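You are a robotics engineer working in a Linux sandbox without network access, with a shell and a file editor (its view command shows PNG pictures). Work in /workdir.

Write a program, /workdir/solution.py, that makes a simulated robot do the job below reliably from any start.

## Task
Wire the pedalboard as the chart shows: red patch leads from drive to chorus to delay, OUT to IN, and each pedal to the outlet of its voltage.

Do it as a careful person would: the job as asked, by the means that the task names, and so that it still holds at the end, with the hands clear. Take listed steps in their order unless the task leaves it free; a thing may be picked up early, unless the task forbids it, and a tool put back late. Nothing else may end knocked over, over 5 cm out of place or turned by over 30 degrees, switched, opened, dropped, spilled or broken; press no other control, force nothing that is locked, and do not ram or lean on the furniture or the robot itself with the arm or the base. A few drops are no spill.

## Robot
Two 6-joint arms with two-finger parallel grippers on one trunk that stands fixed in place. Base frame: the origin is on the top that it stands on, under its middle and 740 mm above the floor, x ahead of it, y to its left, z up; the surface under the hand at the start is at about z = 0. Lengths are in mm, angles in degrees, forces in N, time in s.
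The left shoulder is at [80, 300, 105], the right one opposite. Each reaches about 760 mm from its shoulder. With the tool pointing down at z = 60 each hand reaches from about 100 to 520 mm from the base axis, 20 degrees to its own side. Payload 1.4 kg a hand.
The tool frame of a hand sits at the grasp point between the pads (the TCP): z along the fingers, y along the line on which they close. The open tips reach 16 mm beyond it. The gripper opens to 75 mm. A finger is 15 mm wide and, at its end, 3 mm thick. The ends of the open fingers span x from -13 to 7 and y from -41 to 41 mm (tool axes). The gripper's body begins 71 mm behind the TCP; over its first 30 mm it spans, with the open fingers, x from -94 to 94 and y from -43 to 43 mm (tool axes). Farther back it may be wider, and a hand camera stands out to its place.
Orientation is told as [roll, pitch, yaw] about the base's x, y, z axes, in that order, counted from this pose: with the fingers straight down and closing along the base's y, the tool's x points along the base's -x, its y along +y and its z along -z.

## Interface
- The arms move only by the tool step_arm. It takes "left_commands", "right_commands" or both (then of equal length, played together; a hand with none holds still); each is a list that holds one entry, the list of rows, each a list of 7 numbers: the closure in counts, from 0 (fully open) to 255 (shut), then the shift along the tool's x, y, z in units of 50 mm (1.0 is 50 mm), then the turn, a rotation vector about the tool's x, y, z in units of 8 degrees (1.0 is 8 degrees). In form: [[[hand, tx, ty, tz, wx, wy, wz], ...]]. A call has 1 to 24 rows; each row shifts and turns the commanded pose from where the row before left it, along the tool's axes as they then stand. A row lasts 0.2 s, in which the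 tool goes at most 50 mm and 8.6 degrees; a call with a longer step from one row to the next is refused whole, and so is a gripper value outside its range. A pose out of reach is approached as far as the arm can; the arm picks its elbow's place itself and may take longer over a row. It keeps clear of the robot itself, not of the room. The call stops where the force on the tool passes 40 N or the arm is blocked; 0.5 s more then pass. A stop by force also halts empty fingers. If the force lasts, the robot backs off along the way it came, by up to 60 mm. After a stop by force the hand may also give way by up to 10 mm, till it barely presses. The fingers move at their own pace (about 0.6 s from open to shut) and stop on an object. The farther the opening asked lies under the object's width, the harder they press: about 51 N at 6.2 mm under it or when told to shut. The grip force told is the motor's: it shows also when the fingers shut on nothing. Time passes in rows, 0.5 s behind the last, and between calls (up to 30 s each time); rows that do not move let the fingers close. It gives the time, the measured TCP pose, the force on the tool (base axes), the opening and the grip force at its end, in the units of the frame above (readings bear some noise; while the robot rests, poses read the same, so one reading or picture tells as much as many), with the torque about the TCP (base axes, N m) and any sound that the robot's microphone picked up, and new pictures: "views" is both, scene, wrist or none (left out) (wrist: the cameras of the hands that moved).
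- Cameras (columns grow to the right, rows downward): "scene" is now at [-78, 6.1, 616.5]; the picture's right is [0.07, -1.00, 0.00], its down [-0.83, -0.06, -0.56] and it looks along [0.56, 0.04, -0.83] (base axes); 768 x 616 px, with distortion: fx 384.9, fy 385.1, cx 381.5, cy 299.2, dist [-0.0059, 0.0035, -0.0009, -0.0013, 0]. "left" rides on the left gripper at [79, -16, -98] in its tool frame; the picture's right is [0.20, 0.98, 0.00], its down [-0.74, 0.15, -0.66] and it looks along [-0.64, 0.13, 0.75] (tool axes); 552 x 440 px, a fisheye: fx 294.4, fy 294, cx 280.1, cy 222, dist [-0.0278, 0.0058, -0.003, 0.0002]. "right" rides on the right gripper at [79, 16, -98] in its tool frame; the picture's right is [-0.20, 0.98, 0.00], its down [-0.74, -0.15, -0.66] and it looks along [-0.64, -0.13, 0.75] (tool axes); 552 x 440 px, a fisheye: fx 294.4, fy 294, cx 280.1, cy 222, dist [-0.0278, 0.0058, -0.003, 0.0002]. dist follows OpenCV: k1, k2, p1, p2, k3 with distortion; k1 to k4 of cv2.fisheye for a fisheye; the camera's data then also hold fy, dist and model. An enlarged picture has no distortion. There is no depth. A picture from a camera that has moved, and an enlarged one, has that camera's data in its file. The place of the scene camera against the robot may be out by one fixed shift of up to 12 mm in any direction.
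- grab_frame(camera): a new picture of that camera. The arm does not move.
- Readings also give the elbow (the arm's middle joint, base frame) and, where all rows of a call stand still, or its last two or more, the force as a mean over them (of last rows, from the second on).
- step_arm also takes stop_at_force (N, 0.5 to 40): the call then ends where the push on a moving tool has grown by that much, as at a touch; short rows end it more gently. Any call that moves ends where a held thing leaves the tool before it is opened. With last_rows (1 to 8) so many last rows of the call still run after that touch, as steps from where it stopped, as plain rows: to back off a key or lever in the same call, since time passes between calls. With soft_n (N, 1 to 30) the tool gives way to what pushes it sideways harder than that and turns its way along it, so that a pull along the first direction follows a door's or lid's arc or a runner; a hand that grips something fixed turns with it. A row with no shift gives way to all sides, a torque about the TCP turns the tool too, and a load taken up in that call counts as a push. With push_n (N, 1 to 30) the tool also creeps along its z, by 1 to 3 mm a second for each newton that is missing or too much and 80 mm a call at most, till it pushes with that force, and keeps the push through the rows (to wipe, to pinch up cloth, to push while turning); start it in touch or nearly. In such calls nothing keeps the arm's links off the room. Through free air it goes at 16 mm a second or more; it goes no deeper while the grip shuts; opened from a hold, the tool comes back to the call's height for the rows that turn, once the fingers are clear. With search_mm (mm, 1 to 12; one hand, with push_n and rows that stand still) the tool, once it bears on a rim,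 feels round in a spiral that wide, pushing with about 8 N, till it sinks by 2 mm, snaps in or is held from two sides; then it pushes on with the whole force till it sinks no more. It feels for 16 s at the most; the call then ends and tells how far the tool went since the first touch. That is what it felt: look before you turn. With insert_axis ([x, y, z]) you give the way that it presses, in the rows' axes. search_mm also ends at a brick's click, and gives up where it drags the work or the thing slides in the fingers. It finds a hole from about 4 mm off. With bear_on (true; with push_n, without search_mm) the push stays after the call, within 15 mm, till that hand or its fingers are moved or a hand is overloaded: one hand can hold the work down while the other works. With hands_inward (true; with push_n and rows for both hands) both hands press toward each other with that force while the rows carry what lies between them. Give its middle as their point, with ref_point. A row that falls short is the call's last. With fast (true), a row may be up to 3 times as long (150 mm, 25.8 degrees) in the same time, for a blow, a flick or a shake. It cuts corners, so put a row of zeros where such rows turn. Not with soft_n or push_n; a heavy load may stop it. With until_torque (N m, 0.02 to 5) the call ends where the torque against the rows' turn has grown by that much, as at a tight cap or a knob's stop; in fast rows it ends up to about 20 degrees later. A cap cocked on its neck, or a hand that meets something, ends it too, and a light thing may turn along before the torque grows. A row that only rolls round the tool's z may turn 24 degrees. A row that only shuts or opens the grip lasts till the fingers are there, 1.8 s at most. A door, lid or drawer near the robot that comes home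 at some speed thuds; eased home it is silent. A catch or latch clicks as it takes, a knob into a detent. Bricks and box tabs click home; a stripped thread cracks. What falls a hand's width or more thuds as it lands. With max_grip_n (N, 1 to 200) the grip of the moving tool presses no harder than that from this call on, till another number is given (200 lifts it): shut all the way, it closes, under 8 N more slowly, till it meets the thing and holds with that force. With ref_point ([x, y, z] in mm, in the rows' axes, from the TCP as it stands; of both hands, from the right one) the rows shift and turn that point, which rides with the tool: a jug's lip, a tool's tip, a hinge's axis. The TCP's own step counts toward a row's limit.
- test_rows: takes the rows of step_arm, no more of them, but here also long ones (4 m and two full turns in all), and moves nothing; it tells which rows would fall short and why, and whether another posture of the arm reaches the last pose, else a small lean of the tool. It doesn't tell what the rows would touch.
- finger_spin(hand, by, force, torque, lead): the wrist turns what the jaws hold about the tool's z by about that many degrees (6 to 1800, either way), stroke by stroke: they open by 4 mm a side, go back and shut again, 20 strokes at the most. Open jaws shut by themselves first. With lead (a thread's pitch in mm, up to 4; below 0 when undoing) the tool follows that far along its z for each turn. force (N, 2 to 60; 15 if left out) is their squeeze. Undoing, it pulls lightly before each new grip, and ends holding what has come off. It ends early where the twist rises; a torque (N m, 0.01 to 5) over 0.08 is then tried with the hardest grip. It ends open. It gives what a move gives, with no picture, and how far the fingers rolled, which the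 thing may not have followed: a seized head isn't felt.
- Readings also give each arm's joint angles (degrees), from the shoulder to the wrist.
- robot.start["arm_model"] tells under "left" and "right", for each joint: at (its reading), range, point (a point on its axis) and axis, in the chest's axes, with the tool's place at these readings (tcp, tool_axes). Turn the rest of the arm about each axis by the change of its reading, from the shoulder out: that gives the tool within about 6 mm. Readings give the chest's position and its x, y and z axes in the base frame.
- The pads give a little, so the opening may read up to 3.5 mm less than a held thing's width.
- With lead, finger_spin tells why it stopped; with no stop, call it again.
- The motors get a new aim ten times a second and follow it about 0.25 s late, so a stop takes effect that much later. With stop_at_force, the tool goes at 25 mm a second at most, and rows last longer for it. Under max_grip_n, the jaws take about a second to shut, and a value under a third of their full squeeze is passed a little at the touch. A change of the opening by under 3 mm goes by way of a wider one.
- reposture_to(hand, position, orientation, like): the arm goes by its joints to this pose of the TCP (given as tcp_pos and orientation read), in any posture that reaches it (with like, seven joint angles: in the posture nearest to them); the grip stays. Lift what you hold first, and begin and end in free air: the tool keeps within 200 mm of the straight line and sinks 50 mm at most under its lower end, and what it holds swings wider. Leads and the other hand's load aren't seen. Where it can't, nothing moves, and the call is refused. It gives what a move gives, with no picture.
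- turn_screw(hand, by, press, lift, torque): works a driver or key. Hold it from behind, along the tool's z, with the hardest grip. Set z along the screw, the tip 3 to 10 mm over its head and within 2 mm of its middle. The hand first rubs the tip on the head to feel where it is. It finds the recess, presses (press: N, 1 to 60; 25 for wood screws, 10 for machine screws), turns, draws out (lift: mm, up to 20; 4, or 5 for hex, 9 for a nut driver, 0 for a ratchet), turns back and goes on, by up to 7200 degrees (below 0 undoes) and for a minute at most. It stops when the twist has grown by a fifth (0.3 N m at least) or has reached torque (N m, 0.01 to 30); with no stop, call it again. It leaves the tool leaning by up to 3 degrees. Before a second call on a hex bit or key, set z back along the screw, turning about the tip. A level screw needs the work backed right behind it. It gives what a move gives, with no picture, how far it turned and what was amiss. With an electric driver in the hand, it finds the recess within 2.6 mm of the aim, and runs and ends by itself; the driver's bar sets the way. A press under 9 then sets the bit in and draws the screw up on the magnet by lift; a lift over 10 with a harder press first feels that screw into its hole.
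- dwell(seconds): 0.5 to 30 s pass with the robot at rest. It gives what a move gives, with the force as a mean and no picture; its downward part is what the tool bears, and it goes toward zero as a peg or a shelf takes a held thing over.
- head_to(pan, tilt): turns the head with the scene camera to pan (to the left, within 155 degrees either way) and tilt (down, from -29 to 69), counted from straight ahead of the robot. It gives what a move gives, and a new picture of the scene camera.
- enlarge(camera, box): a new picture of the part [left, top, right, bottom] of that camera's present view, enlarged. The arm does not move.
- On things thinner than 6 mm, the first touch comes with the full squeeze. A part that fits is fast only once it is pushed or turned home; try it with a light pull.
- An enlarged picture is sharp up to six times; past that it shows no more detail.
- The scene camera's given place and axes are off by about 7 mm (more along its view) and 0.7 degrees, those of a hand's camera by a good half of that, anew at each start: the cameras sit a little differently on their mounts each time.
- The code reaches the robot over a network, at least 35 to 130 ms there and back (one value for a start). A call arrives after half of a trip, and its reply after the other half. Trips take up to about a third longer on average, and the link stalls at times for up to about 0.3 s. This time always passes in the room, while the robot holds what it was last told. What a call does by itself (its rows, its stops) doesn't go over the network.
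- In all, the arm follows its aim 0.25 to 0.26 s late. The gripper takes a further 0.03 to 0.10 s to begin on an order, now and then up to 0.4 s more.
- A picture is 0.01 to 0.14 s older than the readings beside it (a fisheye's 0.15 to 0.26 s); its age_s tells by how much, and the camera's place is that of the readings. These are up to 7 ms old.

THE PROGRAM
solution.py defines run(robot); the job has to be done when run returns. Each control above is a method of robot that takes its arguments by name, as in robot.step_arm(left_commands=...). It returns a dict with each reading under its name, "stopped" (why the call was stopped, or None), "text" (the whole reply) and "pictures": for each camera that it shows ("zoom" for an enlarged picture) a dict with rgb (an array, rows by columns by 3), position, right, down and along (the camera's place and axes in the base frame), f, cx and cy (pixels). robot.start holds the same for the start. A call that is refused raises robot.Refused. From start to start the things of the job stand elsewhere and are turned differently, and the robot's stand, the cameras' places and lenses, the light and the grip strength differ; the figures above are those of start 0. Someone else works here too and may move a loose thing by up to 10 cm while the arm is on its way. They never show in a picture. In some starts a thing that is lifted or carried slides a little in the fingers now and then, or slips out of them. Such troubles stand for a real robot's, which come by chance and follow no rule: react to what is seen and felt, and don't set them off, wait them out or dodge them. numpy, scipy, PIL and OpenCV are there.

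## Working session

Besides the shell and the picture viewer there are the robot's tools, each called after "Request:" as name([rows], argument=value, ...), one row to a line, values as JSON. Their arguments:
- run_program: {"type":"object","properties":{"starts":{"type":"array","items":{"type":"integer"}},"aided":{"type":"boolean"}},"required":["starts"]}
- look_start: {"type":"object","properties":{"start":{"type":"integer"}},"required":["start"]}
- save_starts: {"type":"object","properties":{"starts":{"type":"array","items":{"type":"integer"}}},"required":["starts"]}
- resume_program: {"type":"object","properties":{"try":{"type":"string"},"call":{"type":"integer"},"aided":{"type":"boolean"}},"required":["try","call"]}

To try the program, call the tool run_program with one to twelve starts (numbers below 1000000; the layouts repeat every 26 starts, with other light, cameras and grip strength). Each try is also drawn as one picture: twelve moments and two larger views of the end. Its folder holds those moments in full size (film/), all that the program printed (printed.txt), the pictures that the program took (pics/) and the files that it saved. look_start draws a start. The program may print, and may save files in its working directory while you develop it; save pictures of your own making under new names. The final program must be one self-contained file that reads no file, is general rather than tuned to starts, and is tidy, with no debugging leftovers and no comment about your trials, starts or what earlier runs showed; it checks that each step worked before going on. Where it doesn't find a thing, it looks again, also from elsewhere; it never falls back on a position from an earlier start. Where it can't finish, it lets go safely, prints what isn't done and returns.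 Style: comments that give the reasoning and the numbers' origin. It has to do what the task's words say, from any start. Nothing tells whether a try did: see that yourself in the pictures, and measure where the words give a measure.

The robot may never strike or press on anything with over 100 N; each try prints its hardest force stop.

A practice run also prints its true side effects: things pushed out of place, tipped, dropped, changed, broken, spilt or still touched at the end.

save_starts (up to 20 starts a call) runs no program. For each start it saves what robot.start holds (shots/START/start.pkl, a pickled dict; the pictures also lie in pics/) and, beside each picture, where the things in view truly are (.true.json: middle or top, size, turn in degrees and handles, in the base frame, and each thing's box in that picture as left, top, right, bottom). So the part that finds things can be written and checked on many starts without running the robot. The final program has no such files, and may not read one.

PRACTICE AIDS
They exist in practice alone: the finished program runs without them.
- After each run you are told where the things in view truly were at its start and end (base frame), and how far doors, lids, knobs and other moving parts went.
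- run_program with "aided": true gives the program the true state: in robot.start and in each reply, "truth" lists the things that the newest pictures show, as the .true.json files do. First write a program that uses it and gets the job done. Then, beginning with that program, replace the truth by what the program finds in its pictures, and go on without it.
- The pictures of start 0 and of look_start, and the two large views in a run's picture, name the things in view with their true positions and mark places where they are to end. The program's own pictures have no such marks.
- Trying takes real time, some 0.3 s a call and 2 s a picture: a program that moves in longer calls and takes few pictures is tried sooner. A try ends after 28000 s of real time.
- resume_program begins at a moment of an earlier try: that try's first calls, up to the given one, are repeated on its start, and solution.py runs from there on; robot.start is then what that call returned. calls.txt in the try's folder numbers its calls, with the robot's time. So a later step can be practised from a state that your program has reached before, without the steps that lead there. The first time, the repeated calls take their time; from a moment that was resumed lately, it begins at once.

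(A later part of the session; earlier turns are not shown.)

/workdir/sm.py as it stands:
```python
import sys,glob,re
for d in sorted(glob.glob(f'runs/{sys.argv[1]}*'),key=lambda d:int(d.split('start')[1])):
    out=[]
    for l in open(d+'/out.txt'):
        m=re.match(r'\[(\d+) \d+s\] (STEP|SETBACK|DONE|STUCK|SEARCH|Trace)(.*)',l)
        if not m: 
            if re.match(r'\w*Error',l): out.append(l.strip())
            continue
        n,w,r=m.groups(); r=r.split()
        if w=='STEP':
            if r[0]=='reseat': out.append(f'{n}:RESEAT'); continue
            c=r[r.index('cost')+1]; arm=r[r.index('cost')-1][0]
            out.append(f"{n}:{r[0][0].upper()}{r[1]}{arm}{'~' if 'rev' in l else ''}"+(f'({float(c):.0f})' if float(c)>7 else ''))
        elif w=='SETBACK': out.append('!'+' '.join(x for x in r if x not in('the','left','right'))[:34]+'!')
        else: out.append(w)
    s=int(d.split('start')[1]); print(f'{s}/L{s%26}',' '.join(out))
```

```bash
cd /workdir && cat src/90_job.py; cat mk.sh e.py rec.py; python sm.py 021
```

```text
# ---------------------------------------------------------------------------------------------
# The job
# ---------------------------------------------------------------------------------------------
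# The chart: patch leads from OUT to IN; the supply's outlets are 12 V, 18 V and 9 V from the left,
# and drive, chorus and delay take 9 V, 12 V and 18 V. The red leads come first, as the power
# leads will lie across them. Of these the longest run leads, so that no fixed cable takes up its
# slack. Each connection begins at its right socket, which leaves the other plug free on the left.
CHART = [(PATCH, ("delay", IN), ("chorus", OUT)), (PATCH, ("chorus", IN), ("drive", OUT)),
         (BARREL, ("supply", 2), ("drive", POWER)), (BARREL, ("supply", 0), ("chorus", POWER)),
         (BARREL, ("supply", 1), ("delay", POWER))]
PATCH_ZONE = (TABLE_Y > -40) & (TABLE_X < 0)      # where the red leads are handled, and end as loops


def in_the_way(end):
    return end.seen is not None and end.kind is BARREL and PATCH_ZONE[cells(end.seen.middle + 8 * Y[:2])]


def urgency(bench, end):
    """How much speaks for giving this end's lead to the delay before all else. That run is the
    shortest, as suits a lead caught on the board, and it passes to the right of the red loops."""
    if end.kind is PATCH or not end.seen or end.seen.middle[0] > 0:
        return 0
    outside = distances(bench.overhead.board)[cells(end.cable)]
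    caught = outside[-1] < 7 or outside.min() < -30           # its trace ends at the board, or runs well into it
    return 20 * caught + np.clip((end.seen.middle[1] + 48) / 12, 0, 15)


def best_of(moves):
    """The cheapest move that keeps the arm clear of the robot itself."""
    return next((move for move in sorted(moves, key=lambda move: move.cost) if move.arm.clears(move.tools)), None)


def off_the_supply(bench, loose):
    """A move that draws a lead off the supply, if it lies over it with its plugs behind the board.
    It is pinched on the blank strip between the supply's name and its voltages. None if there is no need."""
    y, half, _, top, _ = BOXES["supply"]
    ends = [end for end in loose if end.seen and end.seen.middle[0] > BOARD[1][0] and end.tried.count("tow") < 2]
    strip = grid([26, y, top + BARREL.cable_radius], Y, X, half - 4, 3, 0.5)
    shade = np.nan_to_num(bench.views[1].sample(strip)).max(-1).min(0)
    on_cable = strip[len(strip) // 2, shade < 0.5 * np.median(shade)]
    if not ends or not len(on_cable):
        return None
    end, pinch = max(ends, key=lambda end: end.seen.middle[1]), on_cable[len(on_cable) // 2]
    tools = [fingers_at([*pinch[:2], top], 0, 5), fingers_at([-40, BOARD[0][1] - 130, 0], 0, 5)]
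    return Move(0, "tow", end, bench.right, tools, opening=25, spot=Lying(BARREL, tools[1].p + 170 * unit(X + Y / 2), 25))


def make_room(bench, loose):
    """A move that gets a power plug out of where a red loop is going to cover it. None if there is no need."""
    for end in sorted(filter(in_the_way, loose), key=lambda end: end.seen.middle[1]):
        if len(end.tried + end.mate.tried) < 4:
            ground = Ground(bench, end, None, PATCH_ZONE)
            moves = list(itertools.islice(ground.tows(in_the_way(end.mate)), 8))
            if not any(move.cost < 14 for move in moves):
                moves += ground.all_carries()
            move = best_of(moves)
            if move:
                return move
    return None


def wraps(end, socket, loose):
    """How many loose leads this one might get wound round: those that cross its cable, and
    that its plug has to pass over on the way to the socket."""
    way = np.linspace(end.seen.middle, SOCKETS[socket][:2] - 40 * X[:2], 40)
    return sum(apart(other.cable, end.cable).min() < 5 and apart(other.cable, way).min() < 15 for other in loose
               if other not in (end, end.mate) and other.seen and other.kind is end.kind) / 2


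def curls(end):
    """How many curls the lead will have with this end in the right one of its sockets. Without
    any, it bends through half a turn clockwise from there to its other plug."""
    mate = end.mate.seen
    if mate is None or np.linalg.norm(end.cable[-1] - mate.middle) > 40:
        return mate is not None and (mate.middle - end.seen.middle) @ way_of(end.seen.yaw + 90) < 0
    steps = np.diff(end.cable, axis=0) @ [1, 1j]
    bend = np.angle(steps[1:] / steps[:-1], deg=True).sum()
    straighten = [(yaw + 180) % 360 - 180 for yaw in (end.seen.yaw, mate.yaw)]
    return abs(round((bend + straighten[0] - straighten[1] + 180) / 360))


def against(bench, end, socket, other_socket):
    """What speaks against beginning a connection with this end."""
    plug, mate = end.seen, end.mate.seen or end.seen
    if end.kind is PATCH:                         # the right plug of the lead that lies farther right
        left = (mate.middle - plug.middle) @ way_of(plug.yaw + 90) < 0
        return 8 * left + (plug.middle + mate.middle) @ [0.02, 0.05] + 4 * (end.mate.seen is None)
    loose = [other for other in bench.ends if not other.socket]
    return (np.linalg.norm(mate.middle - SOCKETS[other_socket][:2]) / 150 + 3 * wraps(end, socket, loose) + 6 * curls(end)
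            + np.linalg.norm(plug.middle - SOCKETS[socket][:2]) / 300 + 4 * (end.mate.seen is None))


def begin(bench, ends, sockets):
    """The best move towards beginning a connection with one of these ends."""
    moves = []
    for doubt, end in sorted(((against(bench, end, *sockets), end) for end in ends), key=lambda choice: choice[0]):
        if not any(move.cost < doubt for move in moves):
            for move in Ground(bench, end, sockets[0]).moves():
                move.cost += doubt
                moves.append(move)
    return best_of(moves)


def next_move(bench):
    """The best move towards the chart's first open connection; None if there is none to be seen."""
    filled, loose = bench.filled, [end for end in bench.ends if not end.socket]
    links = [link for link in CHART if not all(socket in filled for socket in link[1:])]
    for kind, *sockets in links:
        for begun, socket in (sockets, sockets[::-1]):
            if begun in filled:
                end = filled[begun].mate
                return best_of(Ground(bench, end, socket).moves()) if end.seen else None
    move = off_the_supply(bench, loose)
    if move:
        return move
    end = max(loose, key=lambda end: urgency(bench, end))
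    if urgency(bench, end) > 0 and not filled:
        move = begin(bench, [end] + [end.mate] * bool(end.mate.seen), CHART[-1][1:])
        if move:
            return move
    kind, *sockets = links[0]
    return ((kind is PATCH and make_room(bench, loose))
            or begin(bench, [end for end in loose if end.kind is kind and end.seen], sockets))


def search(bench):
    """A plug that is needed isn't in sight. Look down with the hand cameras where it was and where
    its cable leads; failing that, tow the cable to draw the plug out of its hiding place."""
    lost = [end for end in bench.ends if not end.socket and not end.seen]
    places = [end.mate.cable[-1] for end in lost if end.mate.seen] + [end.places[-1].middle for end in lost if end.places]
    if any(not end.mate.seen for end in lost):
        places += [np.array(place) for place in itertools.product((-200.0, -80.0), (150, 0, -150, -300))] + [np.array([90.0, -340])]
    print("SEARCH", places)
    bench.look([place for k, place in enumerate(places) if not k or apart(place[None], np.array(places[:k])) > 50])
    move = next_move(bench)
    for end in sorted(lost, key=lambda end: not end.mate.socket):
        if not move and not end.seen and end.mate.seen and len(end.mate.cable) > 10:
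            # Act as if the plug lay where the trace from the other end becomes unsure.
            sure = (Ground(bench, end).doubts(end.mate.cable) < 20).sum()
            line = end.cable = end.mate.cable[:max(sure, 36)][::-1]
            yaw = heading(line[0] - line[2])
            end.seen = Lying(end.kind, line[0] + (end.kind.body / 2 + 10) * way_of(yaw), yaw)
            move = best_of(itertools.islice(Ground(bench, end).tows(length=len(line) * LINK), 8))
    return move


def perform(bench, move):
    end, arm, plug = move.end, move.arm, move.end.seen
    end.tried.append(move.what)
    print("STEP", move.what, bench.ends.index(end), end.seen.middle, round(end.seen.yaw), arm.side, "cost", round(move.cost, 1),
          move.socket if move.what == "plug" else (move.spot.middle.round().tolist(), round(move.spot.yaw)),
          (move.tools[0](CORNER)[:2].round().tolist(), move.tools[-1](CORNER)[:2].round().tolist()) if move.what == "tow" else
          ("pitch", round(np.degrees(np.arcsin(move.held.R[2, 0]))), "rev" * bool(move.held.R[0, 0] > 0)))
    # A plug from beside the board goes round the corner rather than drag its cable over the boxes.
    via, height = [plug_pose([-50, plug.middle[1], CARRY], plug.yaw)] if plug.middle[0] > -20 else [], CARRY
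    if move.what == "plug" and end.kind is PATCH and not end.mate.socket:
        # The stiff red lead moves as a U. Drawn in low from the left, its other plug lags on that side.
        height = SOCKET_Z + 10
        ways = (plug_pose([x, SOCKETS[move.socket][1] + aside, 30], 0)
                for aside in (100, 70, 40) for x in (min(plug.middle[0] + 30, -90), -90, -65, -45))
        via = [way for way in ways if arm.slack(way @ move.held.inv()) > 12][:1]
    bench.misses.append(move.tools[0](CORNER)[:2])
    arm.opening = move.opening or Ground(bench, end).opening(move)
    print("   opening", arm.opening)
    if move.what == "tow":
        tow(arm, end, move.tools[0], move.tools[-1])
        end.places.append(move.spot)
        bench.misses.pop()
        return
    held = pick(bench, arm, end, move.held, 25 if height < CARRY else CARRY - end.kind.radius)
    try:
        if move.what == "carry":
            lay(arm, end, move.held, move.spot, via)
        else:
            if socket_strain(arm, end.kind, move.socket, held) == NEVER:
                raise Setback(f"the {end.kind.name} plug sits too askew in the {arm.side} hand")
            plugging = Plugging(bench, arm, end, move.socket, held)
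            plugging.approach(via, height)
            plugging.insert()
    except Setback:
        if arm.holding and arm.gap > 3 and not end.socket:        # lay it where it is easy to take again
            end.seen = plug
            spot = next((carry.spot for carry in Ground(bench, end, move.socket).carries(0, arm, move.held)), plug)
            back = (arm.pose @ move.held).shifted(-20 * X)
            lay(arm, end, move.held, spot, [back, raised(back, CARRY)])
        raise
    bench.misses.pop()


def hands_off(bench):
    """After a setback: lower what a hand still holds, let go and rise."""
    for arm in bench.arms:
        if not arm.parked:
            tip = arm.pose(CORNER)
            try:
                if arm.holding and tip[2] > 20 and tip[0] < -45:
                    arm.move(arm.pose.shifted((5 - tip[2]) * Z), speed=20, free=False)
                let_go(arm)
            except Setback as setback:
                print("SETBACK2", setback)


def reseat(bench, end, depth):
    """Take a plugged end again, and push it home."""
    held = grip_on(end.kind, end.kind.grips[0], 20)
    arm = min(bench.arms, key=lambda arm: socket_strain(arm, end.kind, end.socket, held))
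    print("STEP reseat", end.socket, depth)
    end.tried.append("reseat")
    plugging = Plugging(bench, arm, end, end.socket, held)
    plugging.take_again(end.kind.home if depth is None else depth)
    plugging.press()
    let_go(arm)


def unseated(bench):
    """The plugged ends that don't show to be home, with their depths. The picture is good to 1.5 mm,
    so one that was heard or felt to go home gets twice that."""
    doubtful = {}
    for end, depth in bench.depths().items():
        if depth is not None and depth > end.kind.home - (3.0 if end.home else 1.5):
            end.home = True
        elif not (end.home and end.tried[-1:] == ["reseat"]):
            end.home, doubtful[end] = False, depth
    return doubtful


def advance(bench):
    """Take the job one step on from a fresh look. Returns False when no step is left to take."""
    bench.look()
    note("look", bench=bench)
    for arm in bench.arms:
        if len(arm.sights) < 2:
            bench.calibrate(arm)
            return True
    filled = bench.filled.values()
    if len(filled) == len(bench.ends) or not all(end.home for end in filled):
        for end, depth in unseated(bench).items():
            if end.tried.count("reseat") < 3:
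                reseat(bench, end, depth)
                return True
    move = len(filled) < len(bench.ends) and (next_move(bench) or search(bench))
    if move:
        perform(bench, move)
    return bool(move)


def run(robot):
    bench = Bench(robot)
    for _ in range(STEPS):
        try:
            if not advance(bench):
                break
        except (Setback, robot.Refused) as setback:
            print("SETBACK", setback)
            hands_off(bench)
    try:
        for arm in bench.arms:
            arm.park()
    except Setback as setback:
        print("Not parked:", setback)
    filled = bench.filled
    print("DONE" if len(filled) == 10 and all(end.home for end in bench.ends) else "STUCK")
    for kind, *sockets in CHART:
        if not all(socket in filled and filled[socket].home for socket in sockets):
            print(f"Not done: the {kind.name} lead between the {sockets[0][0]} and the {sockets[1][0]}.")
cd /workdir; cat src/*.py e.py rec.py > solution.py; python -m pyflakes solution.py 2>/dev/null | grep -v "note\|redefinition"; python -c "compile(open('solution.py').read(),'s','exec')"
STEPS=36
import pickle, glob as _glob, os as _os
def _loadlog(run):
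    d=_glob.glob(f'/workdir/runs/{run}*')[0]
    log=pickle.load(open(d+'/log.pkl','rb'))
    fs={}
    for f in sorted(_glob.glob(d+'/pics/*.png'),key=lambda f:int(_os.path.basename(f).split('_')[0])):
        fs.setdefault(f[:-4].split('_')[-1],[]).append(f)
    for n,k,r in log[::-1]:
        for c,p in r.get('pictures',{}).items():
            if 'file' not in p: p['file']=fs[c].pop()
    return log
class Rec:
    def __init__(s,robot,resume=None):
        s.robot=robot; s.Refused=robot.Refused; s.old=[]
        if resume:
            s.old=_loadlog(resume[0])[:resume[1]+1]; s.start=s.fat(s.old.pop(0)[2])
        else: s.start=robot.start
        s.log=[('start',{},s.slim(s.start))]
    def fat(s,r):
        return dict(r,pictures={c:dict(p,rgb=cv2.imread(p['file'])[:,:,::-1].copy()) for c,p in r['pictures'].items()})
    def slim(s,r):
        return {k:({c:{a:b for a,b in p.items() if a!='rgb'} for c,p in v.items()} if k=='pictures' else v) for k,v in r.items()}
    def __getattr__(s,n):
        def f(**k):
            if s.old:
                n0,k,r=s.old.pop(0); assert n0==n,(n0,n,len(s.log)); r=s.fat(r)
            else: r=getattr(s.robot,n)(**k)
            s.log.append((n,k,s.slim(r))); return r
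        return f
    def save(s): pickle.dump(s.log,open('log.pkl','wb'))
def _top(o,plugs=(),lines=()):
    im=np.ascontiguousarray(o.rgb.copy())
    P=lambda p:tuple(int(v) for v in cells(p)[::-1])
    for k,l in enumerate(lines):
        if l is not None:
            for p in l[::2]: cv2.circle(im,P(p),1,[(0,255,255),(255,0,255),(255,255,0),(255,255,255),(80,160,255)][k//2%5],-1)
    for p in plugs:
        if p: cv2.line(im,P(p.at(0.)),P(p.at(p.kind.length)),(0,255,0),1); cv2.circle(im,P(p.at(0.)),2,(0,255,0),-1)
    im=np.ascontiguousarray(im[::-1,::-1])
    for k,p in enumerate(plugs):
        if p:
            c=P(p.at(-8.)); cv2.putText(im,'%d'%k,(im.shape[1]-c[0],im.shape[0]-c[1]),0,.45,(255,255,255),1)
    return im.clip(0,255).astype(np.uint8)
_run=run
def run(robot):
    global print, note
    import builtins, traceback, time
    np.set_printoptions(precision=1,suppress=True,linewidth=200)
    robot=Rec(robot,globals().get('RESUME'))
    out=open('out.txt','w'); notes=[]
    plain=lambda v:(v.R,v.p) if isinstance(v,Pose) else v
    def print(*a):
        t=[r['t'] for _,_,r in robot.log if 't' in r][-1]
        builtins.print(f'[{len(robot.log)-1} {t:.0f}s]',*a,file=out,flush=True)
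    def note(what,bench=None,**k):
        n=len(robot.log)-1
        if bench:
            cv2.imwrite(f'top_{n:03d}.jpg',_top(bench.overhead,[e.seen for e in bench.ends],[None if e.socket else e.cable for e in bench.ends])[...,::-1])
            k=dict(scene=bench.scene.pose,base=bench.left.base,sockets=[e.socket for e in bench.ends],errors=[a.errors for a in bench.arms],
                ends=[(e.seen and (e.seen.middle,e.seen.yaw,e.seen.score),e.cable,[t if isinstance(t,str) else (t[0],t[1].side) for t in e.tried],e.home) for e in bench.ends])
            print('look base',bench.left.base.p[:2],round(heading(bench.left.base.R[:,0]),1),[None if e.socket else e.seen and round(float(e.seen.score),2) for e in bench.ends])
        notes.append((what,n,{a:plain(b) for a,b in k.items()}))
    try: _run(robot)
    except Exception: print(traceback.format_exc())
    finally: robot.save(); pickle.dump(notes,open('notes.pkl','wb'))
124/L20 45:P9r !hand feels 9.6 mm instead of 10.8! 61:T9r 78:P9r 109:P8r 138:T6r(12) 155:P1l 187:P0r 222:P3l(18) 256:P2l 289:P5r 321:C4r 341:P4l !came out ('delay', 1)! 371:P8r SEARCH 434:T6l(15) !hand feels 0.0 mm instead of 3.4! 451:P6r(14) !hand feels 7.5 mm instead of 10.8! SEARCH 495:P6r(17) !hand feels 8.2 mm instead of 10.8! 511:T6r(19) !arm was held back! !came out ('drive', 1)! 528:T4r(31) !hand feels 0.1 mm instead of 3.4! 542:T4r(30) 558:T4r(31) !hand feels 0.0 mm instead of 3.4! 572:T4r(33) 588:T4r(34) 603:C4r(17) 623:P4l(14) !hand camera doesn't find board whe! !came out ('delay', 1)! 683:RESEAT !hand feels 7.3 mm instead of 10.8! 699:RESEAT !hand holds 0.0 mm instead of 10.8! 717:RESEAT !hand feels 8.0 mm instead of 10.8! 734:T8r(12) SEARCH STUCK
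125/L21 43:P8r !hand feels 9.6 mm instead of 10.8! 59:C8l~ !hand feels 9.6 mm instead of 10.8! 75:T8r 92:P8r !hand feels 9.6 mm instead of 10.8! 108:C8l~(7) !hand feels 14.5 mm instead of 10.8! 124:T8r(8) 141:P8r 172:P9r 203:T7r(8) 218:C3r~(14) 239:P3l(8) 270:P2r 302:P1l(16) 333:P0l 362:P7r !grip is too near tip for plug to g! 388:P4r 418:C5r(8) 436:T5r(7) 453:P5l !hand feels 9.5 mm instead of 10.8! 469:P5l(7) 499:C6l~(19) 519:P6r(13) 551:T7r(10) 568:P7r DONE
126/L22 41:C9l~ 60:P8r 93:P9r 129:T7r(8) 146:P0l(9) 176:P1l 206:P3l(15) 236:P2l 269:P6r 297:C7r 318:P7l 350:P4r 386:C5r !hand feels 9.6 mm instead of 10.8! 400:C5r(13) 420:P5l DONE
127/L23 43:C1r~ 64:P1l 93:P0r 123:P2l 157:P3l 193:P9r 226:C8r 246:P8l 275:P7r 303:C6r 323:P6l !hand feels 9.3 mm instead of 10.8! 339:T6l 357:P6l 392:P5r 423:P4r !hand feels 9.6 mm instead of 10.8! 439:T4r 456:P4r DONE
128/L24 42:P7r(8) 74:P6r 103:T8l 121:P1l(10) 159:P0l 190:P3l 221:T2l 238:P2l 269:P9r !came out ('delay', 1)! 298:C8r 318:P8l 347:T6r(21) !hand feels 0.0 mm instead of 3.4! 361:T6r(27) !hand feels 0.2 mm instead of 3.4! 375:T6r(31) !hand feels 2.1 mm instead of 3.4! 390:P6r 426:P5r 459:C4r 478:P4r DONE
129/L25 43:P5r 75:P4r 106:T9r(10) 123:P3l(8) !arm was stopped on its way down! 139:C3r~(12) 159:T3l(12) 176:P3l(12) 216:P2r 255:P0l(20) 286:P1l 320:P9r !hand feels 9.6 mm instead of 10.8! 338:P7r 367:C6r(7) 387:P6l 419:C9l~(13) 439:P8r 473:P9l !hand camera doesn't find board whe! !came out ('supply', 2)! 498:P7r SEARCH 536:T9r !hand feels 0.0 mm instead of 3.4! SEARCH 560:T9r(9) !arm was held back! SEARCH 587:P9r(8) !hand feels 9.5 mm instead of 10.8! SEARCH 611:T9r(11) !came out ('supply', 2)! SEARCH 634:T7l(11) !arm was held back! 654:T7l(9) !power cable isn't where it should ! 667:T7l(12) 684:T7l(13) 700:P7r(8) !hand feels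 8.0 mm instead of 10.8! 717:P7r 748:C9r !hand feels 9.6 mm instead of 10.8! 764:P9r(10) DONE
130/L0 43:P2l 77:P3l 112:T1l(14) 128:P1l(14) 160:P0l 195:P9r 223:C8r 244:P8l !hand feels 9.6 mm instead of 10.8! 260:T8l 277:P8l 311:P7r 358:C6r(7) !hand feels 9.6 mm instead of 10.8! 372:T6r(13) 387:C6r(9) !hand feels 9.5 mm instead of 10.8! 401:C6r(15) !hand feels 9.6 mm instead of 10.8! 415:T6r(15) 430:T6r(10) 447:P6l !hand feels 9.5 mm instead of 10.8! 463:P6l 494:C5l~(7) 514:P5r 548:P4r !hand feels 9.4 mm instead of 10.8! 564:C4l~ !hand feels 9.6 mm instead of 10.8! 580:P4r DONE
131/L1 43:P9r 74:P8r 104:P0l 135:P1r 166:P2l(17) 197:P3l 228:P4r 256:C5r 276:P5l !hand feels 9.6 mm instead of 10.8! 292:T5r 309:P5l 343:P7r 377:P6r DONE
132/L2 41:C7l~ 60:P6r 93:P7r 124:P3l 162:P2r 198:P1l(14) 229:P0l 260:P5r 289:C4r 309:P4l !hand feels 9.6 mm instead of 10.8! 325:T4r 342:P4l 373:P8r 406:P9r DONE
133/L3 40:T7r 55:T5r 72:P1l 102:P0r 140:P3l(16) 174:P2l 207:P5r 236:C4r !hand feels 9.6 mm instead of 10.8! 250:C4r(11) !hand feels 9.6 mm instead of 10.8! 264:T4r(13) !hand feels 0.8 mm instead of 3.4! 278:T4r(15) 293:C4r(13) 313:P4l 345:P7r 375:P6r 414:T8r 431:P8r !hand feels 9.6 mm instead of 10.8! 447:C8l~ 468:C8l~ 494:P8r 532:P9r DONE
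```

```bash
cd /workdir && grep -h "light" runs/021_*/out.txt | awk '{print $4, $5}' | sort -n | awk '{printf "%s/%s ", $1, $2} END {print ""}'; cat dev.py | head -60; cat tops.py; cat t38.py
```

```text
0.0/17.4 0.0/21.4 0.0/21.5 0.0/25.4 0.1/29.2 0.2/33.6 0.8/50.4 2.1/35.3 2.2/28.7 2.3/20.4 2.4/16.8 2.4/16.8 2.5/16.2 2.5/16.3 2.5/17.3 2.5/17.5 2.6/16.0 2.6/16.3 2.6/22.0 2.7/13.2 2.7/16.0 2.7/16.0 2.7/17.1 2.8/13.0 2.8/16.5 2.8/17.2 2.8/17.3 2.9/13.2 2.9/15.9 2.9/16.2 2.9/17.1 2.9/17.4 3.0/15.8 3.0/16.5 3.1/14.5 3.1/15.8 3.1/16.9 3.1/17.7 3.3/15.8 4.0/14.3 4.2/13.2 4.2/13.6 4.2/17.8 7.3/1.1 7.5/0.7 8.0/0.3 8.0/0.4 8.2/0.7 9.3/45.5 9.4/27.2 9.5/24.9 9.5/26.0 9.5/27.6 9.5/3.4 9.6/15.6 9.6/15.7 9.6/19.8 9.6/21.0 9.6/23.5 9.6/23.5 9.6/25.4 9.6/25.6 9.6/26.5 9.6/26.6 9.6/26.9 9.6/27.1 9.6/27.2 9.6/27.3 9.6/28.9 9.6/30.8 9.6/45.1 9.7/11.8 9.7/13.9 9.7/14.4 9.7/17.6 9.7/22.5 9.7/23.9 9.7/24.1 9.7/24.9 9.7/25.1 9.7/25.3 9.7/26.4 9.7/26.6 9.7/27.3 9.7/28.1 9.7/28.5 9.7/31.9 9.7/44.8 9.7/8.9 9.8/10.3 9.8/18.5 9.8/18.8 9.8/21.9 9.8/22.4 9.8/22.6 9.8/23.2 9.8/23.7 9.8/25.5 9.8/25.6 9.8/27.1 9.8/27.4 9.8/28.1 9.8/29.3 9.8/29.7 9.8/30.7 9.9/10.8 9.9/11.2 9.9/12.3 9.9/12.5 9.9/12.9 9.9/14.5 9.9/22.4 9.9/23.2 9.9/28.4 9.9/8.6 10.0/10.7 10.0/12.5 10.0/13.1 10.0/13.8 10.0/14.0 10.0/14.8 10.0/17.7 10.0/23.5 10.0/25.4 10.0/9.6 10.1/10.7 10.1/13.3 10.1/13.3 10.1/13.9 10.1/13.9 10.1/14.2 10.1/15.0 10.1/17.5 10.1/19.8 10.1/20.4 10.1/7.3 10.1/9.4 10.2/10.9 10.2/13.2 10.2/26.1 10.2/8.4 10.3/10.4 10.3/11.4 10.3/13.4 10.3/8.6 10.3/9.3 10.4/8.5 10.7/8.1 11.0/0.1 11.0/0.1 11.1/0.1 11.3/0.1 11.3/0.5 11.4/0.0 11.4/0.0 11.5/0.1 11.5/1.6 11.7/0.1 12.6/14.2 12.7/14.5 12.7/15.3 12.8/12.3 12.8/13.1 12.9/12.7 12.9/13.5 12.9/14.0 12.9/14.5 12.9/14.8 12.9/15.7 13.0/13.6 13.0/13.7 13.0/13.7 13.0/14.0 13.0/14.0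 13.0/14.6 13.0/14.8 13.0/15.3 13.0/16.0 13.1/10.0 13.1/12.5 13.1/13.4 13.1/14.8 13.1/16.2 13.1/9.4 13.2/10.2 13.2/12.1 13.2/12.2 13.2/12.4 13.2/13.0 13.2/13.9 13.2/8.8 13.2/9.0 13.2/9.4 13.3/12.5 13.3/14.6 13.3/8.2 13.3/8.6 13.3/9.1 13.3/9.4 13.4/9.2 13.4/9.8 14.5/0.1 
import glob, pickle, json, sys, os
_src=''.join(open(f).read() for f in sorted(glob.glob('/workdir/src/*.py')))
open('/workdir/all_src.py','w').write(_src)
exec(compile(_src,'/workdir/all_src.py','exec'))
np.set_printoptions(precision=2,suppress=True,linewidth=220)
def loadpic(f):
    f=f[:-4] if f.endswith('.png') else f
    p=json.load(open(f+'.json')); p['rgb']=cv2.imread(f+'.png')[:,:,::-1].copy(); return p
_r=open('/workdir/rec.py').read();exec(_r[:_r.index('class Rec')]);loadlog=_loadlog
def V(p):
    if 'rgb' not in p: p=dict(p,rgb=cv2.imread(p['file'])[:,:,::-1].copy())
    return View(p)
def save(im,name='a'):
    cv2.imwrite(f'/workdir/v/{name}.png',np.nan_to_num(im).clip(0,255).astype(np.uint8)[...,::-1] if im.ndim==3 else np.nan_to_num(im).clip(0,255).astype(np.uint8))
def tile(ims,cols):
    h=max(i.shape[0] for i in ims);w=max(i.shape[1] for i in ims)
    out=np.zeros((h*((len(ims)+cols-1)//cols),w*min(cols,len(ims)),3),np.float32)
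    for k,i in enumerate(ims):
        if i.ndim==2:i=np.dstack([i]*3)
        out[k//cols*h:k//cols*h+i.shape[0],k%cols*w:k%cols*w+i.shape[1]]=np.nan_to_num(i)
    return out
def toolpose(r,h): return Pose(Rotation.from_euler('xyz',r[h+'_orientation'],degrees=True).as_matrix()@DOWN,r[h+'_tcp_pos'])
def draw_plug(v,kind,pose,tool=None,gap=0,col=(0,255,0),im=None):
    im=v.rgb.copy() if im is None else im
    pts,_,_=outline(kind,pose.inv()(v.pose.p))
    hid=behind_fingers((tool.inv()@pose)(pts),tool.inv()(v.pose.p),gap) if tool is not None else np.zeros(len(pts),bool)
    for p,hh in zip(v.pixels(pose(pts)),hid): cv2.circle(im,tuple(int(round(x)) for x in p),1,(0,0,255) if hh else col,-1)
    return im
def commands(log,h):
    "commanded pose after each call"
    cmd=toolpose(log[0][2],h); out={}
    for i,(n,k,r) in enumerate(log):
        if n=='step_arm' and h+'_commands' in k:
            for row in k[h+'_commands'][0]: cmd=cmd@Pose(turn(np.array(row[4:])*8),np.array(row[1:4])*50)
            out[i]=cmd
        if n=='step_arm' and r['stopped']: cmd=toolpose(r,h)
        if n=='reposture_to' and k['hand']==h: cmd=Pose(Rotation.from_euler('xyz',k['orientation'],degrees=True).as_matrix()@DOWN,k['position'])
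    return out
def notes(run): return pickle.load(open(glob.glob(f'/workdir/runs/{run}*')[0]+'/notes.pkl','rb'))
def note(*a,**k): pass
def pic(log,i):
    p=log[i][2]['pictures']; return V(next(iter(p.values())))
def labels_of(log):
    i=[i for i,l in enumerate(log) if l[0]=='head_to'][0]
    s=pic(log,i); B=find_board(s); s.pose=B.inv()@s.told; coarse_register(s,[12]*3+[.8]*3)
    zs=[pic(log,i+k) for k in (1,2,3)]
    for z in zs: z.pose=s.pose
    register(zs[:2],HOLES,[10]*3+[.5]*3,(8,3)); return print_marks(zs[:2]),zs
def look_of(run,n):
    log=loadlog(run); k=[k for w,i,k in notes(run) if w=='look' and i==n][0]
    vs=[pic(log,j) for j in [i for i in range(n+1) if log[i][0]=='enlarge' and log[i][1]['camera']=='scene'][-3:]]
    for v in vs: v.pose=Pose(*k['scene'])
    return Overhead(vs),vs,k
from dev import *
# tops.py RUN[:call,call..] ...   (the last look up to that call; -1 = last)
ims=[]
for a in sys.argv[1:]:
    run,_,calls=a.partition(':')
    d=glob.glob(f'runs/{run.replace("/","_start")}*')[0]; num=lambda f:int(f.split('_')[-1][:-4]); fs=sorted(glob.glob(d+'/top_*.jpg'),key=num)
    if calls: fs=[fs[int(c)] if int(c)<0 else [f for f in fs if num(f)<=int(c)][-1] for c in calls.split(',')]
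    for f in fs:
        im=cv2.imread(f)[:,:,::-1][150:610,110:900].copy(); cv2.putText(im,run.split('/')[-1]+':'+f.split('_')[-1][:-4],(5,20),0,.7,(255,255,255),2); ims.append(im)
k=1 if len(ims)<=4 else .66
save(tile([cv2.resize(im,None,fx=k,fy=k,interpolation=cv2.INTER_AREA) for im in ims],min(len(ims),2 if len(ims)<=4 else 3)))
from d3 import *
exec(open('rec.py').read().split('def _top')[1].split('_run=run')[0].join(['def _top','']))
ims=[]
for a in sys.argv[1:]:
    run,_,calls=a.partition(':')
    for c in map(int,calls.split(',')):
        n=[i for w,i,k in notes(run.replace('/','_start')) if w=='look' and i<=c][-1]
        b=bench_at(run,n); es=b.ends[4:]
        identify(b.overhead,es,{e:b.projected(e) for e in es if e.socket})
        o=b.overhead; o.rgb=o.rgb+np.array([0,0,160])*cv2.erode(o.claimed,disc(3))[...,None]
        im=_top(o,[None if e.socket else e.seen for e in b.ends],[e.cable if not(e.socket and e.mate.socket) else None for e in b.ends])[220:610,200:760].copy()
        cv2.putText(im,f'{run}:{n}',(5,20),0,.7,(255,255,255),2); ims.append(im)
save(tile(ims,3))
```

```bash
cd /workdir && grep -v "down\|opening\|before\|sight" runs/021_start125/out.txt | sed -n '/^\[333/,$p' | cut -c1-170
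```

```text
[333 440s] STEP plug 0 [-107.8  215.2] 59 left cost 0.0 ('drive', 2) ('pitch', 20, '')
[335 448s]    fit 0.61 [ 1.6  1.8 -2.6] [ 0.  -0.3  0.3]
[339 454s]    light 12.9 14.5
[341 456s]    gap 12.4
[343 459s]    tip [-23.9   0.7  31.3  -0.5  -0.7   0.5] [-3.   2.9 -2.1] 12.4
[345 461s]    fit 0.67 [ 1.2  0.1 -1.1] [-0.  -1.1 -0.3]
[346 461s]    tip [-16.    1.3  -5.1   0.6  -0.1  -1. ] [ 0.6 -1.   1.5] 12.4
[348 463s]    tip [-7.5 -1.9  2.  -0.3 -0.3 -0.3] [-5.4  2.2 -2.4] 12.4
[350 465s]    touched [ 2.  -1.2 -0.5]
[351 466s]    entered [9.7 0.3 0.7]
[352 470s]    pushed 12 [33.6  0.4  1.2] [-22.2   3.6  -2.7] snap None
[360 476s] look base [-393.2   17. ] -0.7 [None, None, None, None, 0.93, 0.89, 1.0, 1.0, None, None]
[362 476s] STEP plug 7 [ -42.9 -127. ] 84 right cost 2.9 ('supply', 2) ('pitch', 20, '')
[364 485s]    wider 0.4 0.48
[364 485s]    fit 0.48 [ 7.  -0.8 -4.5] [-0.   1.5  0.8]
[368 491s]    light 9.9 8.6
[370 493s]    gap 9.4
[372 497s]    tip [-27.5   3.3  32.2   0.9  -0.6   0.2] [4.4 2.3 1.4] 9.4
[374 498s]    fit 0.6 [-4.1  0.2  0.6] [-0.   1.3  0.2]
[378 507s] SETBACK the grip is too near the tip for the plug to go home
[385 512s] look base [-393.1   17. ] -0.7 [None, None, None, None, 0.91, 0.88, 1.0, None, None, None]
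[388 512s] STEP plug 4 [ 104.3 -380.8] 36 right cost 4.3 ('supply', 2) ('pitch', 20, '')
[390 518s]    fit 0.53 [-0.5 -2.9 -2.6] [0.  1.7 1.1]
[394 524s]    light 10.1 20.4
[396 527s]    gap 9.6
[398 532s]    tip [-26.5   0.3  33.    0.7  -0.5  -0.2] [4.  1.1 1.2] 9.6
[400 533s]    fit 0.61 [-1.3 -0.  -0.4] [ 0.   1.8 -0.3]
[401 533s]    tip [-16.8   0.3  -3.2  -0.4   2.6   0. ] [0.4 2.  2.1] 9.6
[403 535s]    tip [-8.2  0.7  0.2  0.1  0.1  0.2] [-3.6  0.2 -0.8] 9.6
[407 540s]    touched [ 2.2 -0.3 -0.6]
[408 541s]    entered [ 4.9 -0.4 -0.6]
[409 543s]    pushed 10 [14.1 -1.1  0.1] [-18.1  -1.1  -1.1] snap None
[417 548s] look base [-393.2   17. ] -0.7 [None, None, None, None, None, 1.0, 1.0, None, None, None]
[418 548s] STEP carry 5 [  78.  -349.5] 27 right cost 8.1 ([-130.0, -50.0], -20) ('pitch', 20, '')
[420 555s]    fit 0.52 [ 0.8 -3.4 -1.9] [0.  1.5 0.4]
[424 561s]    light 10.1 17.5
[426 564s]    gap 9.3
[435 576s] look base [-393.2   17. ] -0.7 [None, None, None, None, None, 0.99, None, 1.0, None, None]
[436 576s] STEP tow 5 [-59.9 -84. ] 46 right cost 7.3 ([-93.0, -92.0], -7) ([-88.0, -117.0], [-136.0, -89.0])
[438 584s]    cable at (np.float64(0.9905640636721131), array([-2.9,  2.7,  0. ]))
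[442 590s]    light 2.4 16.8
[443 594s]    towed 2.4 [ 0.1 -0.2  3.  -0.3 -0.2 -0.1] [ 1.1 -0.9  3.3]
[450 598s] look base [-393.2   17. ] -0.7 [None, None, None, None, None, 1.0, None, 1.0, None, None]
[453 598s] STEP plug 5 [-84.3 -78.5] 23 left cost 1.2 ('drive', 1) ('pitch', 20, '')
[455 606s]    fit 0.55 [ 1.8 -2.   1.2] [-0.   0.8 -0.1]
[459 611s]    light 9.5 26.0
[459 611s] SETBACK the left hand feels 9.5 mm instead of 10.8
[466 616s] look base [-393.2   17. ] -0.7 [None, None, None, None, None, 1.0, None, 1.0, None, None]
[469 616s] STEP plug 5 [-84.4 -78.5] 24 left cost 7.4 ('drive', 1) ('pitch', 20, '')
[471 625s]    fit 0.56 [ 1.5 -2.7  1.3] [-0.   0.9 -0.5]
[475 631s]    light 9.9 22.4
[477 634s]    gap 9.7
[479 637s]    tip [-30.2  -1.3  33.9  -0.5  -0.5   0.4] [ 4.1 -2.9  3.1] 9.7
[481 638s]    fit 0.57 [-1.1  0.2 -2.1] [-0.  -0.1  0.8]
[482 638s]    tip [-18.9  -0.6  -4.2   0.2   1.    0.2] [-0.3 -1.7  1. ] 9.7
[484 640s]    tip [-8.8 -1.   2.6 -0.3 -0.1 -0.2] [-5.8  1.  -1.7] 9.7
[488 644s]    touched [ 1.9 -0.5  0.6]
[489 646s]    entered [4.6 0.1 1. ]
[490 648s]    pushed 10 [15.8  0.1 -0.8] [-16.5   1.8  -3.4] snap None
[498 653s] look base [-393.2   17. ] -0.7 [None, None, None, None, None, None, 0.9, None, None, None]
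[499 653s] STEP carry 6 [-130.3 -159.1] -184 left cost 19.2 ([-85.0, -110.0], 80) ('pitch', -30, 'rev')
[501 660s]    wider 0.43 0.46
[501 660s]    fit 0.43 [-3.8 -0.9  8.4] [ 0.   1.3 -2.2]
[505 665s]    light 10.1 9.4
[507 668s]    gap 9.4
[516 680s] look base [-393.2   17. ] -0.7 [None, None, None, None, None, None, 0.95, None, None, None]
[519 680s] STEP plug 6 [ -79.1 -107.3] 89 right cost 13.3 ('supply', 0) ('pitch', 20, '')
[521 689s]    fit 0.65 [ 4.7 -0.8 -2. ] [-0.   1.9  4.1]
[525 694s]    light 9.7 17.6
[527 697s]    gap 9.3
[529 701s]    tip [-27.8   1.2  31.6   0.2  -0.2   0.3] [5.5 3.1 2.5] 9.3
[531 702s]    fit 0.55 [-0.1 -0.2 -1. ] [-0.  -0.7  1.5]
[532 702s]    tip [-16.2   1.4  -1.    0.1  -0.7   1.4] [-0.8  1.5  1.8] 9.3
[534 704s]    tip [-8.9  1.6  1.4  0.2 -0.1  0.5] [-5.6 -1.5 -2.1] 9.3
[537 708s]    touched [ 1.8  0.5 -0.4]
[538 709s]    entered [ 4.3  0.3 -0.1]
[539 711s]    pushed 10 [14.6 -1.2  0.4] [-17.2  -3.3  -2. ] snap None
[547 717s] look base [-393.2   17. ] -0.7 [None, None, None, None, None, None, None, 0.63, None, None]
[550 717s]    test right hand would fall short: row 4, 5, 6 (row 4: the arm would meet the robot's body; short by 41.0 mm and 1.0 degrees; another posture of the arm reac
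[551 717s] STEP tow 7 [-134.9    2.8] 55 right cost 10.5 ([-133.0, -71.0], 81) ([-172.0, -155.0], [-98.0, -229.0])
[553 723s]    cable at (np.float64(0.7957522202153836), array([-0.6,  1.1,  0. ]))
[557 728s]    light 2.5 16.3
[558 731s]    towed 2.5 [ 0.2 -0.2  5.   0.2  0.  -0.3] [0.1 0.5 3. ]
[565 736s] look base [-393.2   17. ] -0.7 [None, None, None, None, None, None, None, 0.98, None, None]
[568 736s] STEP plug 7 [-149.6  -78.9] 86 right cost 2.0 ('chorus', 1) ('pitch', 20, '')
[570 742s]    wider 0.45 0.52
[570 742s]    fit 0.45 [ 4.6  1.1 -0.1] [ 0.   5.2 -2.6]
[574 748s]    light 9.9 12.9
[576 751s]    gap 9.7
[578 754s]    tip [-27.1  -2.9  36.   -0.2   0.2  -0.1] [-4.  -8.3 -3.5] 9.7
[580 756s]    fit 0.55 [-1.6 -0.2  1.4] [-0.   8.  -0.5]
[581 756s]    tip [-20.9  -0.1  -2.6  -0.1   8.1  -0.6] [-0.4  0.6  2. ] 9.7
[583 758s]    tip [-15.2  -2.8 -10.   -0.8   2.4   0.1] [-2.6 -4.1 -1.6] 9.7
[591 767s]    touched [ 3.5 -1.1 -0.2]
[592 768s]    entered [ 5.2 -0.9 -1.6]
[593 770s]    pushed 10 [16.1 -4.3 -1.1] [-16.   -7.6  -2.6] snap None
[601 777s] look base [-393.2   17. ] -0.7 [None, None, None, None, None, None, None, None, None, None]
[602 777s]    depth ('drive', 2) 0.32 [-0.9 -0.3  0.4  0.  -0.6  0.2]
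[602 777s]    depth ('drive', 1) 0.35 [-0.  -0.3 -0.5  0.   0.2  1.2]
[603 777s]    depth ('chorus', 0) 0.29 [-1.   0.   0.5  0.  -0.6  0.3]
[603 777s]    depth ('chorus', 2) 0.28 [-1.1 -0.2  0.2  0.  -0.2 -0. ]
[603 777s]    depth ('chorus', 1) 0.37 [-0.1  0.2  0.   0.   0.1  0.5]
[604 777s]    depth ('delay', 0) 0.3 [-0.6 -0.9  1.1  0.  -1.3 -0.8]
[604 777s]    depth ('delay', 1) 0.36 [-0.  -0.2  0.   0.  -0.1 -0.3]
[605 777s]    depth ('supply', 2) 0.39 [-0.5  0.   0.2  0.  -0.9 -0.9]
[605 777s]    depth ('supply', 0) 0.4 [-0.  -0.1  0.1  0.  -0.  -0.6]
[605 777s]    depth ('supply', 1) 0.39 [-0.1  0.2  0.4  0.  -1.1 -0.7]
[605 777s] DONE
```

```bash
cd /workdir && python tops.py 021/125:361,387,417,435,450,498,516,547,601
```

```text
(no output)
```

View /workdir/v/a.png

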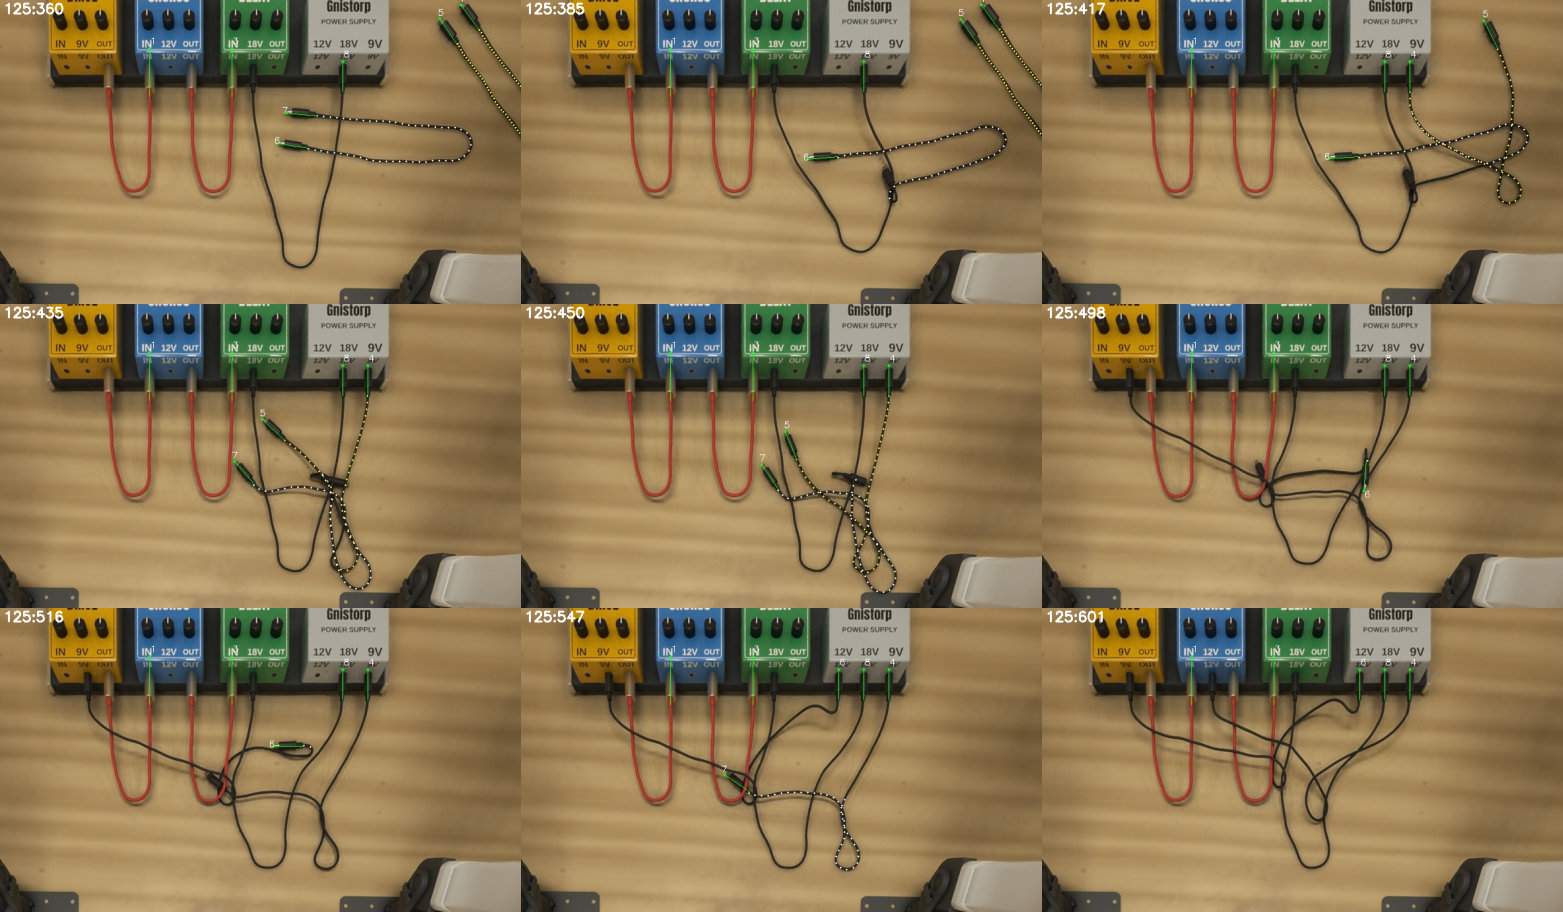

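```bash
cd /workdir && python tops.py 021/124:288,320,340,370,433 021/128:102,268,297 021/129:472 && grep -v "down\|opening\|before\|sight" runs/021_start124/out.txt | sed -n '/^\[78 /,/^\[138/p;/^\[341/,/^\[371/p' | cut -c1-150; grep -v "down\|opening\|before\|sight" runs/021_start128/out.txt | sed -n '/^\[74 /,/^\[103/p;/^\[269/,/^\[298/p' | cut -c1-150
```

```text
[78 97s] STEP plug 9 [-58.5 -80.2] 91 right cost 3.0 ('supply', 1) ('pitch', 20, '')
[80 108s]    fit 0.58 [ 3.9  0.8 -2.5] [-0.   2.2  0.5]
[84 114s]    light 11.0 0.1
[86 117s]    gap 9.5
[88 121s]    tip [-26.9   2.1  31.9   0.7  -0.3   0.6] [4.3 2.5 0.4] 9.5
[90 123s]    fit 0.57 [ 1.2  0.1 -0.8] [-0.   1.   0.1]
[91 123s]    tip [-13.   -0.2  -2.7   0.3   1.3   0.2] [-0.7  0.8  1.1] 9.5
[93 125s]    tip [-9.4 -0.2 -1.9  0.2  0.5  0.2] [-4.6 -2.2 -1.8] 9.5
[96 128s]    touched [ 2.5  1.1 -0.1]
[97 130s]    entered [ 4.3 -0.4 -0.6]
[98 132s]    pushed 10 [14.8 -0.5  0.2] [-17.2  -1.2  -2. ] snap None
[106 138s] look base [-390.5    8.5] 0.0 [1.0, 1.0, 0.9, 0.87, 1.0, 1.0, 1.0, 0.97, 0.93, None]
[109 138s] STEP plug 8 [-87.8 -23.5] 76 right cost 0.0 ('delay', 1) ('pitch', 20, '')
[111 146s]    fit 0.56 [ 6.4  1.9 -1.3] [-0.   1.   2.2]
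[115 152s]    light 9.8 18.5
[117 155s]    gap 9.6
[119 158s]    tip [-27.2  -0.3  29.1  -0.6   0.1   0.2] [4.3 4.3 0.3] 9.6
[121 160s]    fit 0.57 [-0.8  0.  -0.8] [-0.  -1.   0.7]
[122 160s]    tip [-16.5  -2.    0.3  -0.2  -1.    0.6] [-0.5  0.3  1.8] 9.6
[124 162s]    tip [-9.4  0.9  1.8  0.3 -0.5  0.1] [-5.2 -3.8 -1.4] 9.6
[127 166s]    touched [ 1.6  0.5 -0.7]
[128 167s]    entered [ 3.7  0.1 -0.6]
[129 169s]    pushed 10 [13.8 -0.5 -0.1] [-16.8  -5.5  -2.6] snap None
[137 175s] look base [-390.5    8.5] 0.0 [1.0, 1.0, 0.9, 0.88, 1.0, 1.0, 1.0, 0.94, None, None]
[138 175s] STEP tow 6 [-163.2  -40.8] 106 right cost 12.3 ([-112.0, -137.0], 121) ([-75.0, -287.0], [38.0, -352.0])
[341 443s] STEP plug 4 [-91.6 -63.9] 28 left cost 0.8 ('drive', 1) ('pitch', 20, '')
[343 451s]    fit 0.46 [-1.3 -1.7  0.1] [0.  1.3 0.8]
[347 457s]    light 9.7 44.8
[349 460s]    gap 9.5
[351 463s]    tip [-28.3  -2.7  29.7  -1.2  -0.5   0.1] [ 5.  -3.6  1.4] 9.5
[353 464s]    fit 0.54 [-0.   0.1 -0.7] [0.  0.3 0.4]
[354 464s]    tip [-16.8  -1.4  -3.9  -0.3   1.   -0.2] [ 0.5 -1.9  1.7] 9.5
[356 466s]    tip [-9.5 -2.6  0.3 -0.7 -0.1 -0.2] [-5.9  0.6 -1. ] 9.5
[358 469s]    touched [2.7 0.1 0.5]
[359 470s]    entered [ 3.1  0.3 -0.5]
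[360 472s]    pushed 10 [13.8  0.6  0. ] [-17.    1.3  -1.3] snap None
[368 478s] SETBACK came out ('delay', 1)
[368 478s] look base [-390.6    8.6] 0.0 [None, None, None, None, None, None, None, None, 0.91, None]
[371 478s] STEP plug 8 [-154.9   96.1] 133 right cost 2.8 ('delay', 1) ('pitch', 20, '')
[74 90s] STEP plug 6 [-69.6  41. ] 76 right cost 0.0 ('delay', 1) ('pitch', 20, '')
[76 98s]    fit 0.57 [ 3.7  2.  -2.2] [0.  0.7 1.7]
[80 104s]    light 9.7 31.9
[82 107s]    gap 9.5
[84 110s]    tip [-30.5  -0.3  27.6  -1.    0.8   0.5] [4.7 7.  1.9] 9.5
[86 112s]    fit 0.58 [-1.3 -0.2 -1. ] [-0.   0.9  0.4]
[87 112s]    tip [-16.4  -0.3  -1.    0.    0.6  -0.1] [-0.3  0.4  2.9] 9.5
[89 114s]    tip [-10.5   0.1   1.7   0.2   0.2   0.3] [-5.3 -5.9 -2.4] 9.5
[92 117s]    touched [ 1.1 -0.6 -1.5]
[93 118s]    entered [ 2.9 -1.1 -1.3]
[94 121s]    pushed 10 [14.1 -3.  -0.7] [-17.1  -5.9  -2.6] snap None
[102 127s] look base [-392.4  -60.7] -0.0 [1.0, 0.98, 0.99, 0.88, 1.0, 1.0, None, None, 0.99, 0.93]
[103 127s] STEP tow 8 [-114.6  -36.7] 58 left cost 4.1 ([-155.0, -106.0], 59) ([-137.0, -74.0], [-177.0, -143.0])
[269 340s] STEP plug 9 [-71.4 -76.6] 67 right cost 2.7 ('supply', 2) ('pitch', 20, '')
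[271 349s]    fit 0.56 [ 1.2  1.6 -0.7] [-0.   2.5  0. ]
[275 355s]    light 10.2 26.1
[277 358s]    gap 9.5
[279 362s]    tip [-25.    0.1  34.6   0.9  -0.9  -0.3] [4.5 2.2 1.6] 9.5
[281 363s]    fit 0.47 [-0.3 -0.5 -0.3] [-0.   2.4  0.7]
[282 363s]    tip [-17.6   1.3  -3.5  -0.2   3.1   0.9] [-1.9  1.6  2.7] 9.5
[284 365s]    tip [-11.1   1.   -3.3   0.3   0.8   0.2] [-4.3 -2.  -1.9] 9.5
[287 369s]    touched [ 0.5 -0.5 -0.8]
[288 370s]    entered [ 4.  -0.4 -1. ]
[289 372s]    pushed 10 [14.4 -1.4 -0.1] [-17.3  -2.1  -1.6] snap None
[297 378s] SETBACK came out ('delay', 1)
[297 378s] look base [-392.4  -60.7] -0.0 [None, None, None, None, 1.0, 1.0, 0.87, None, 0.98, None]
[298 378s] STEP carry 8 [-155.9 -107.5] 74 right cost 4.9 ([-115.0, -65.0], -20) ('pitch', 20, '')
```

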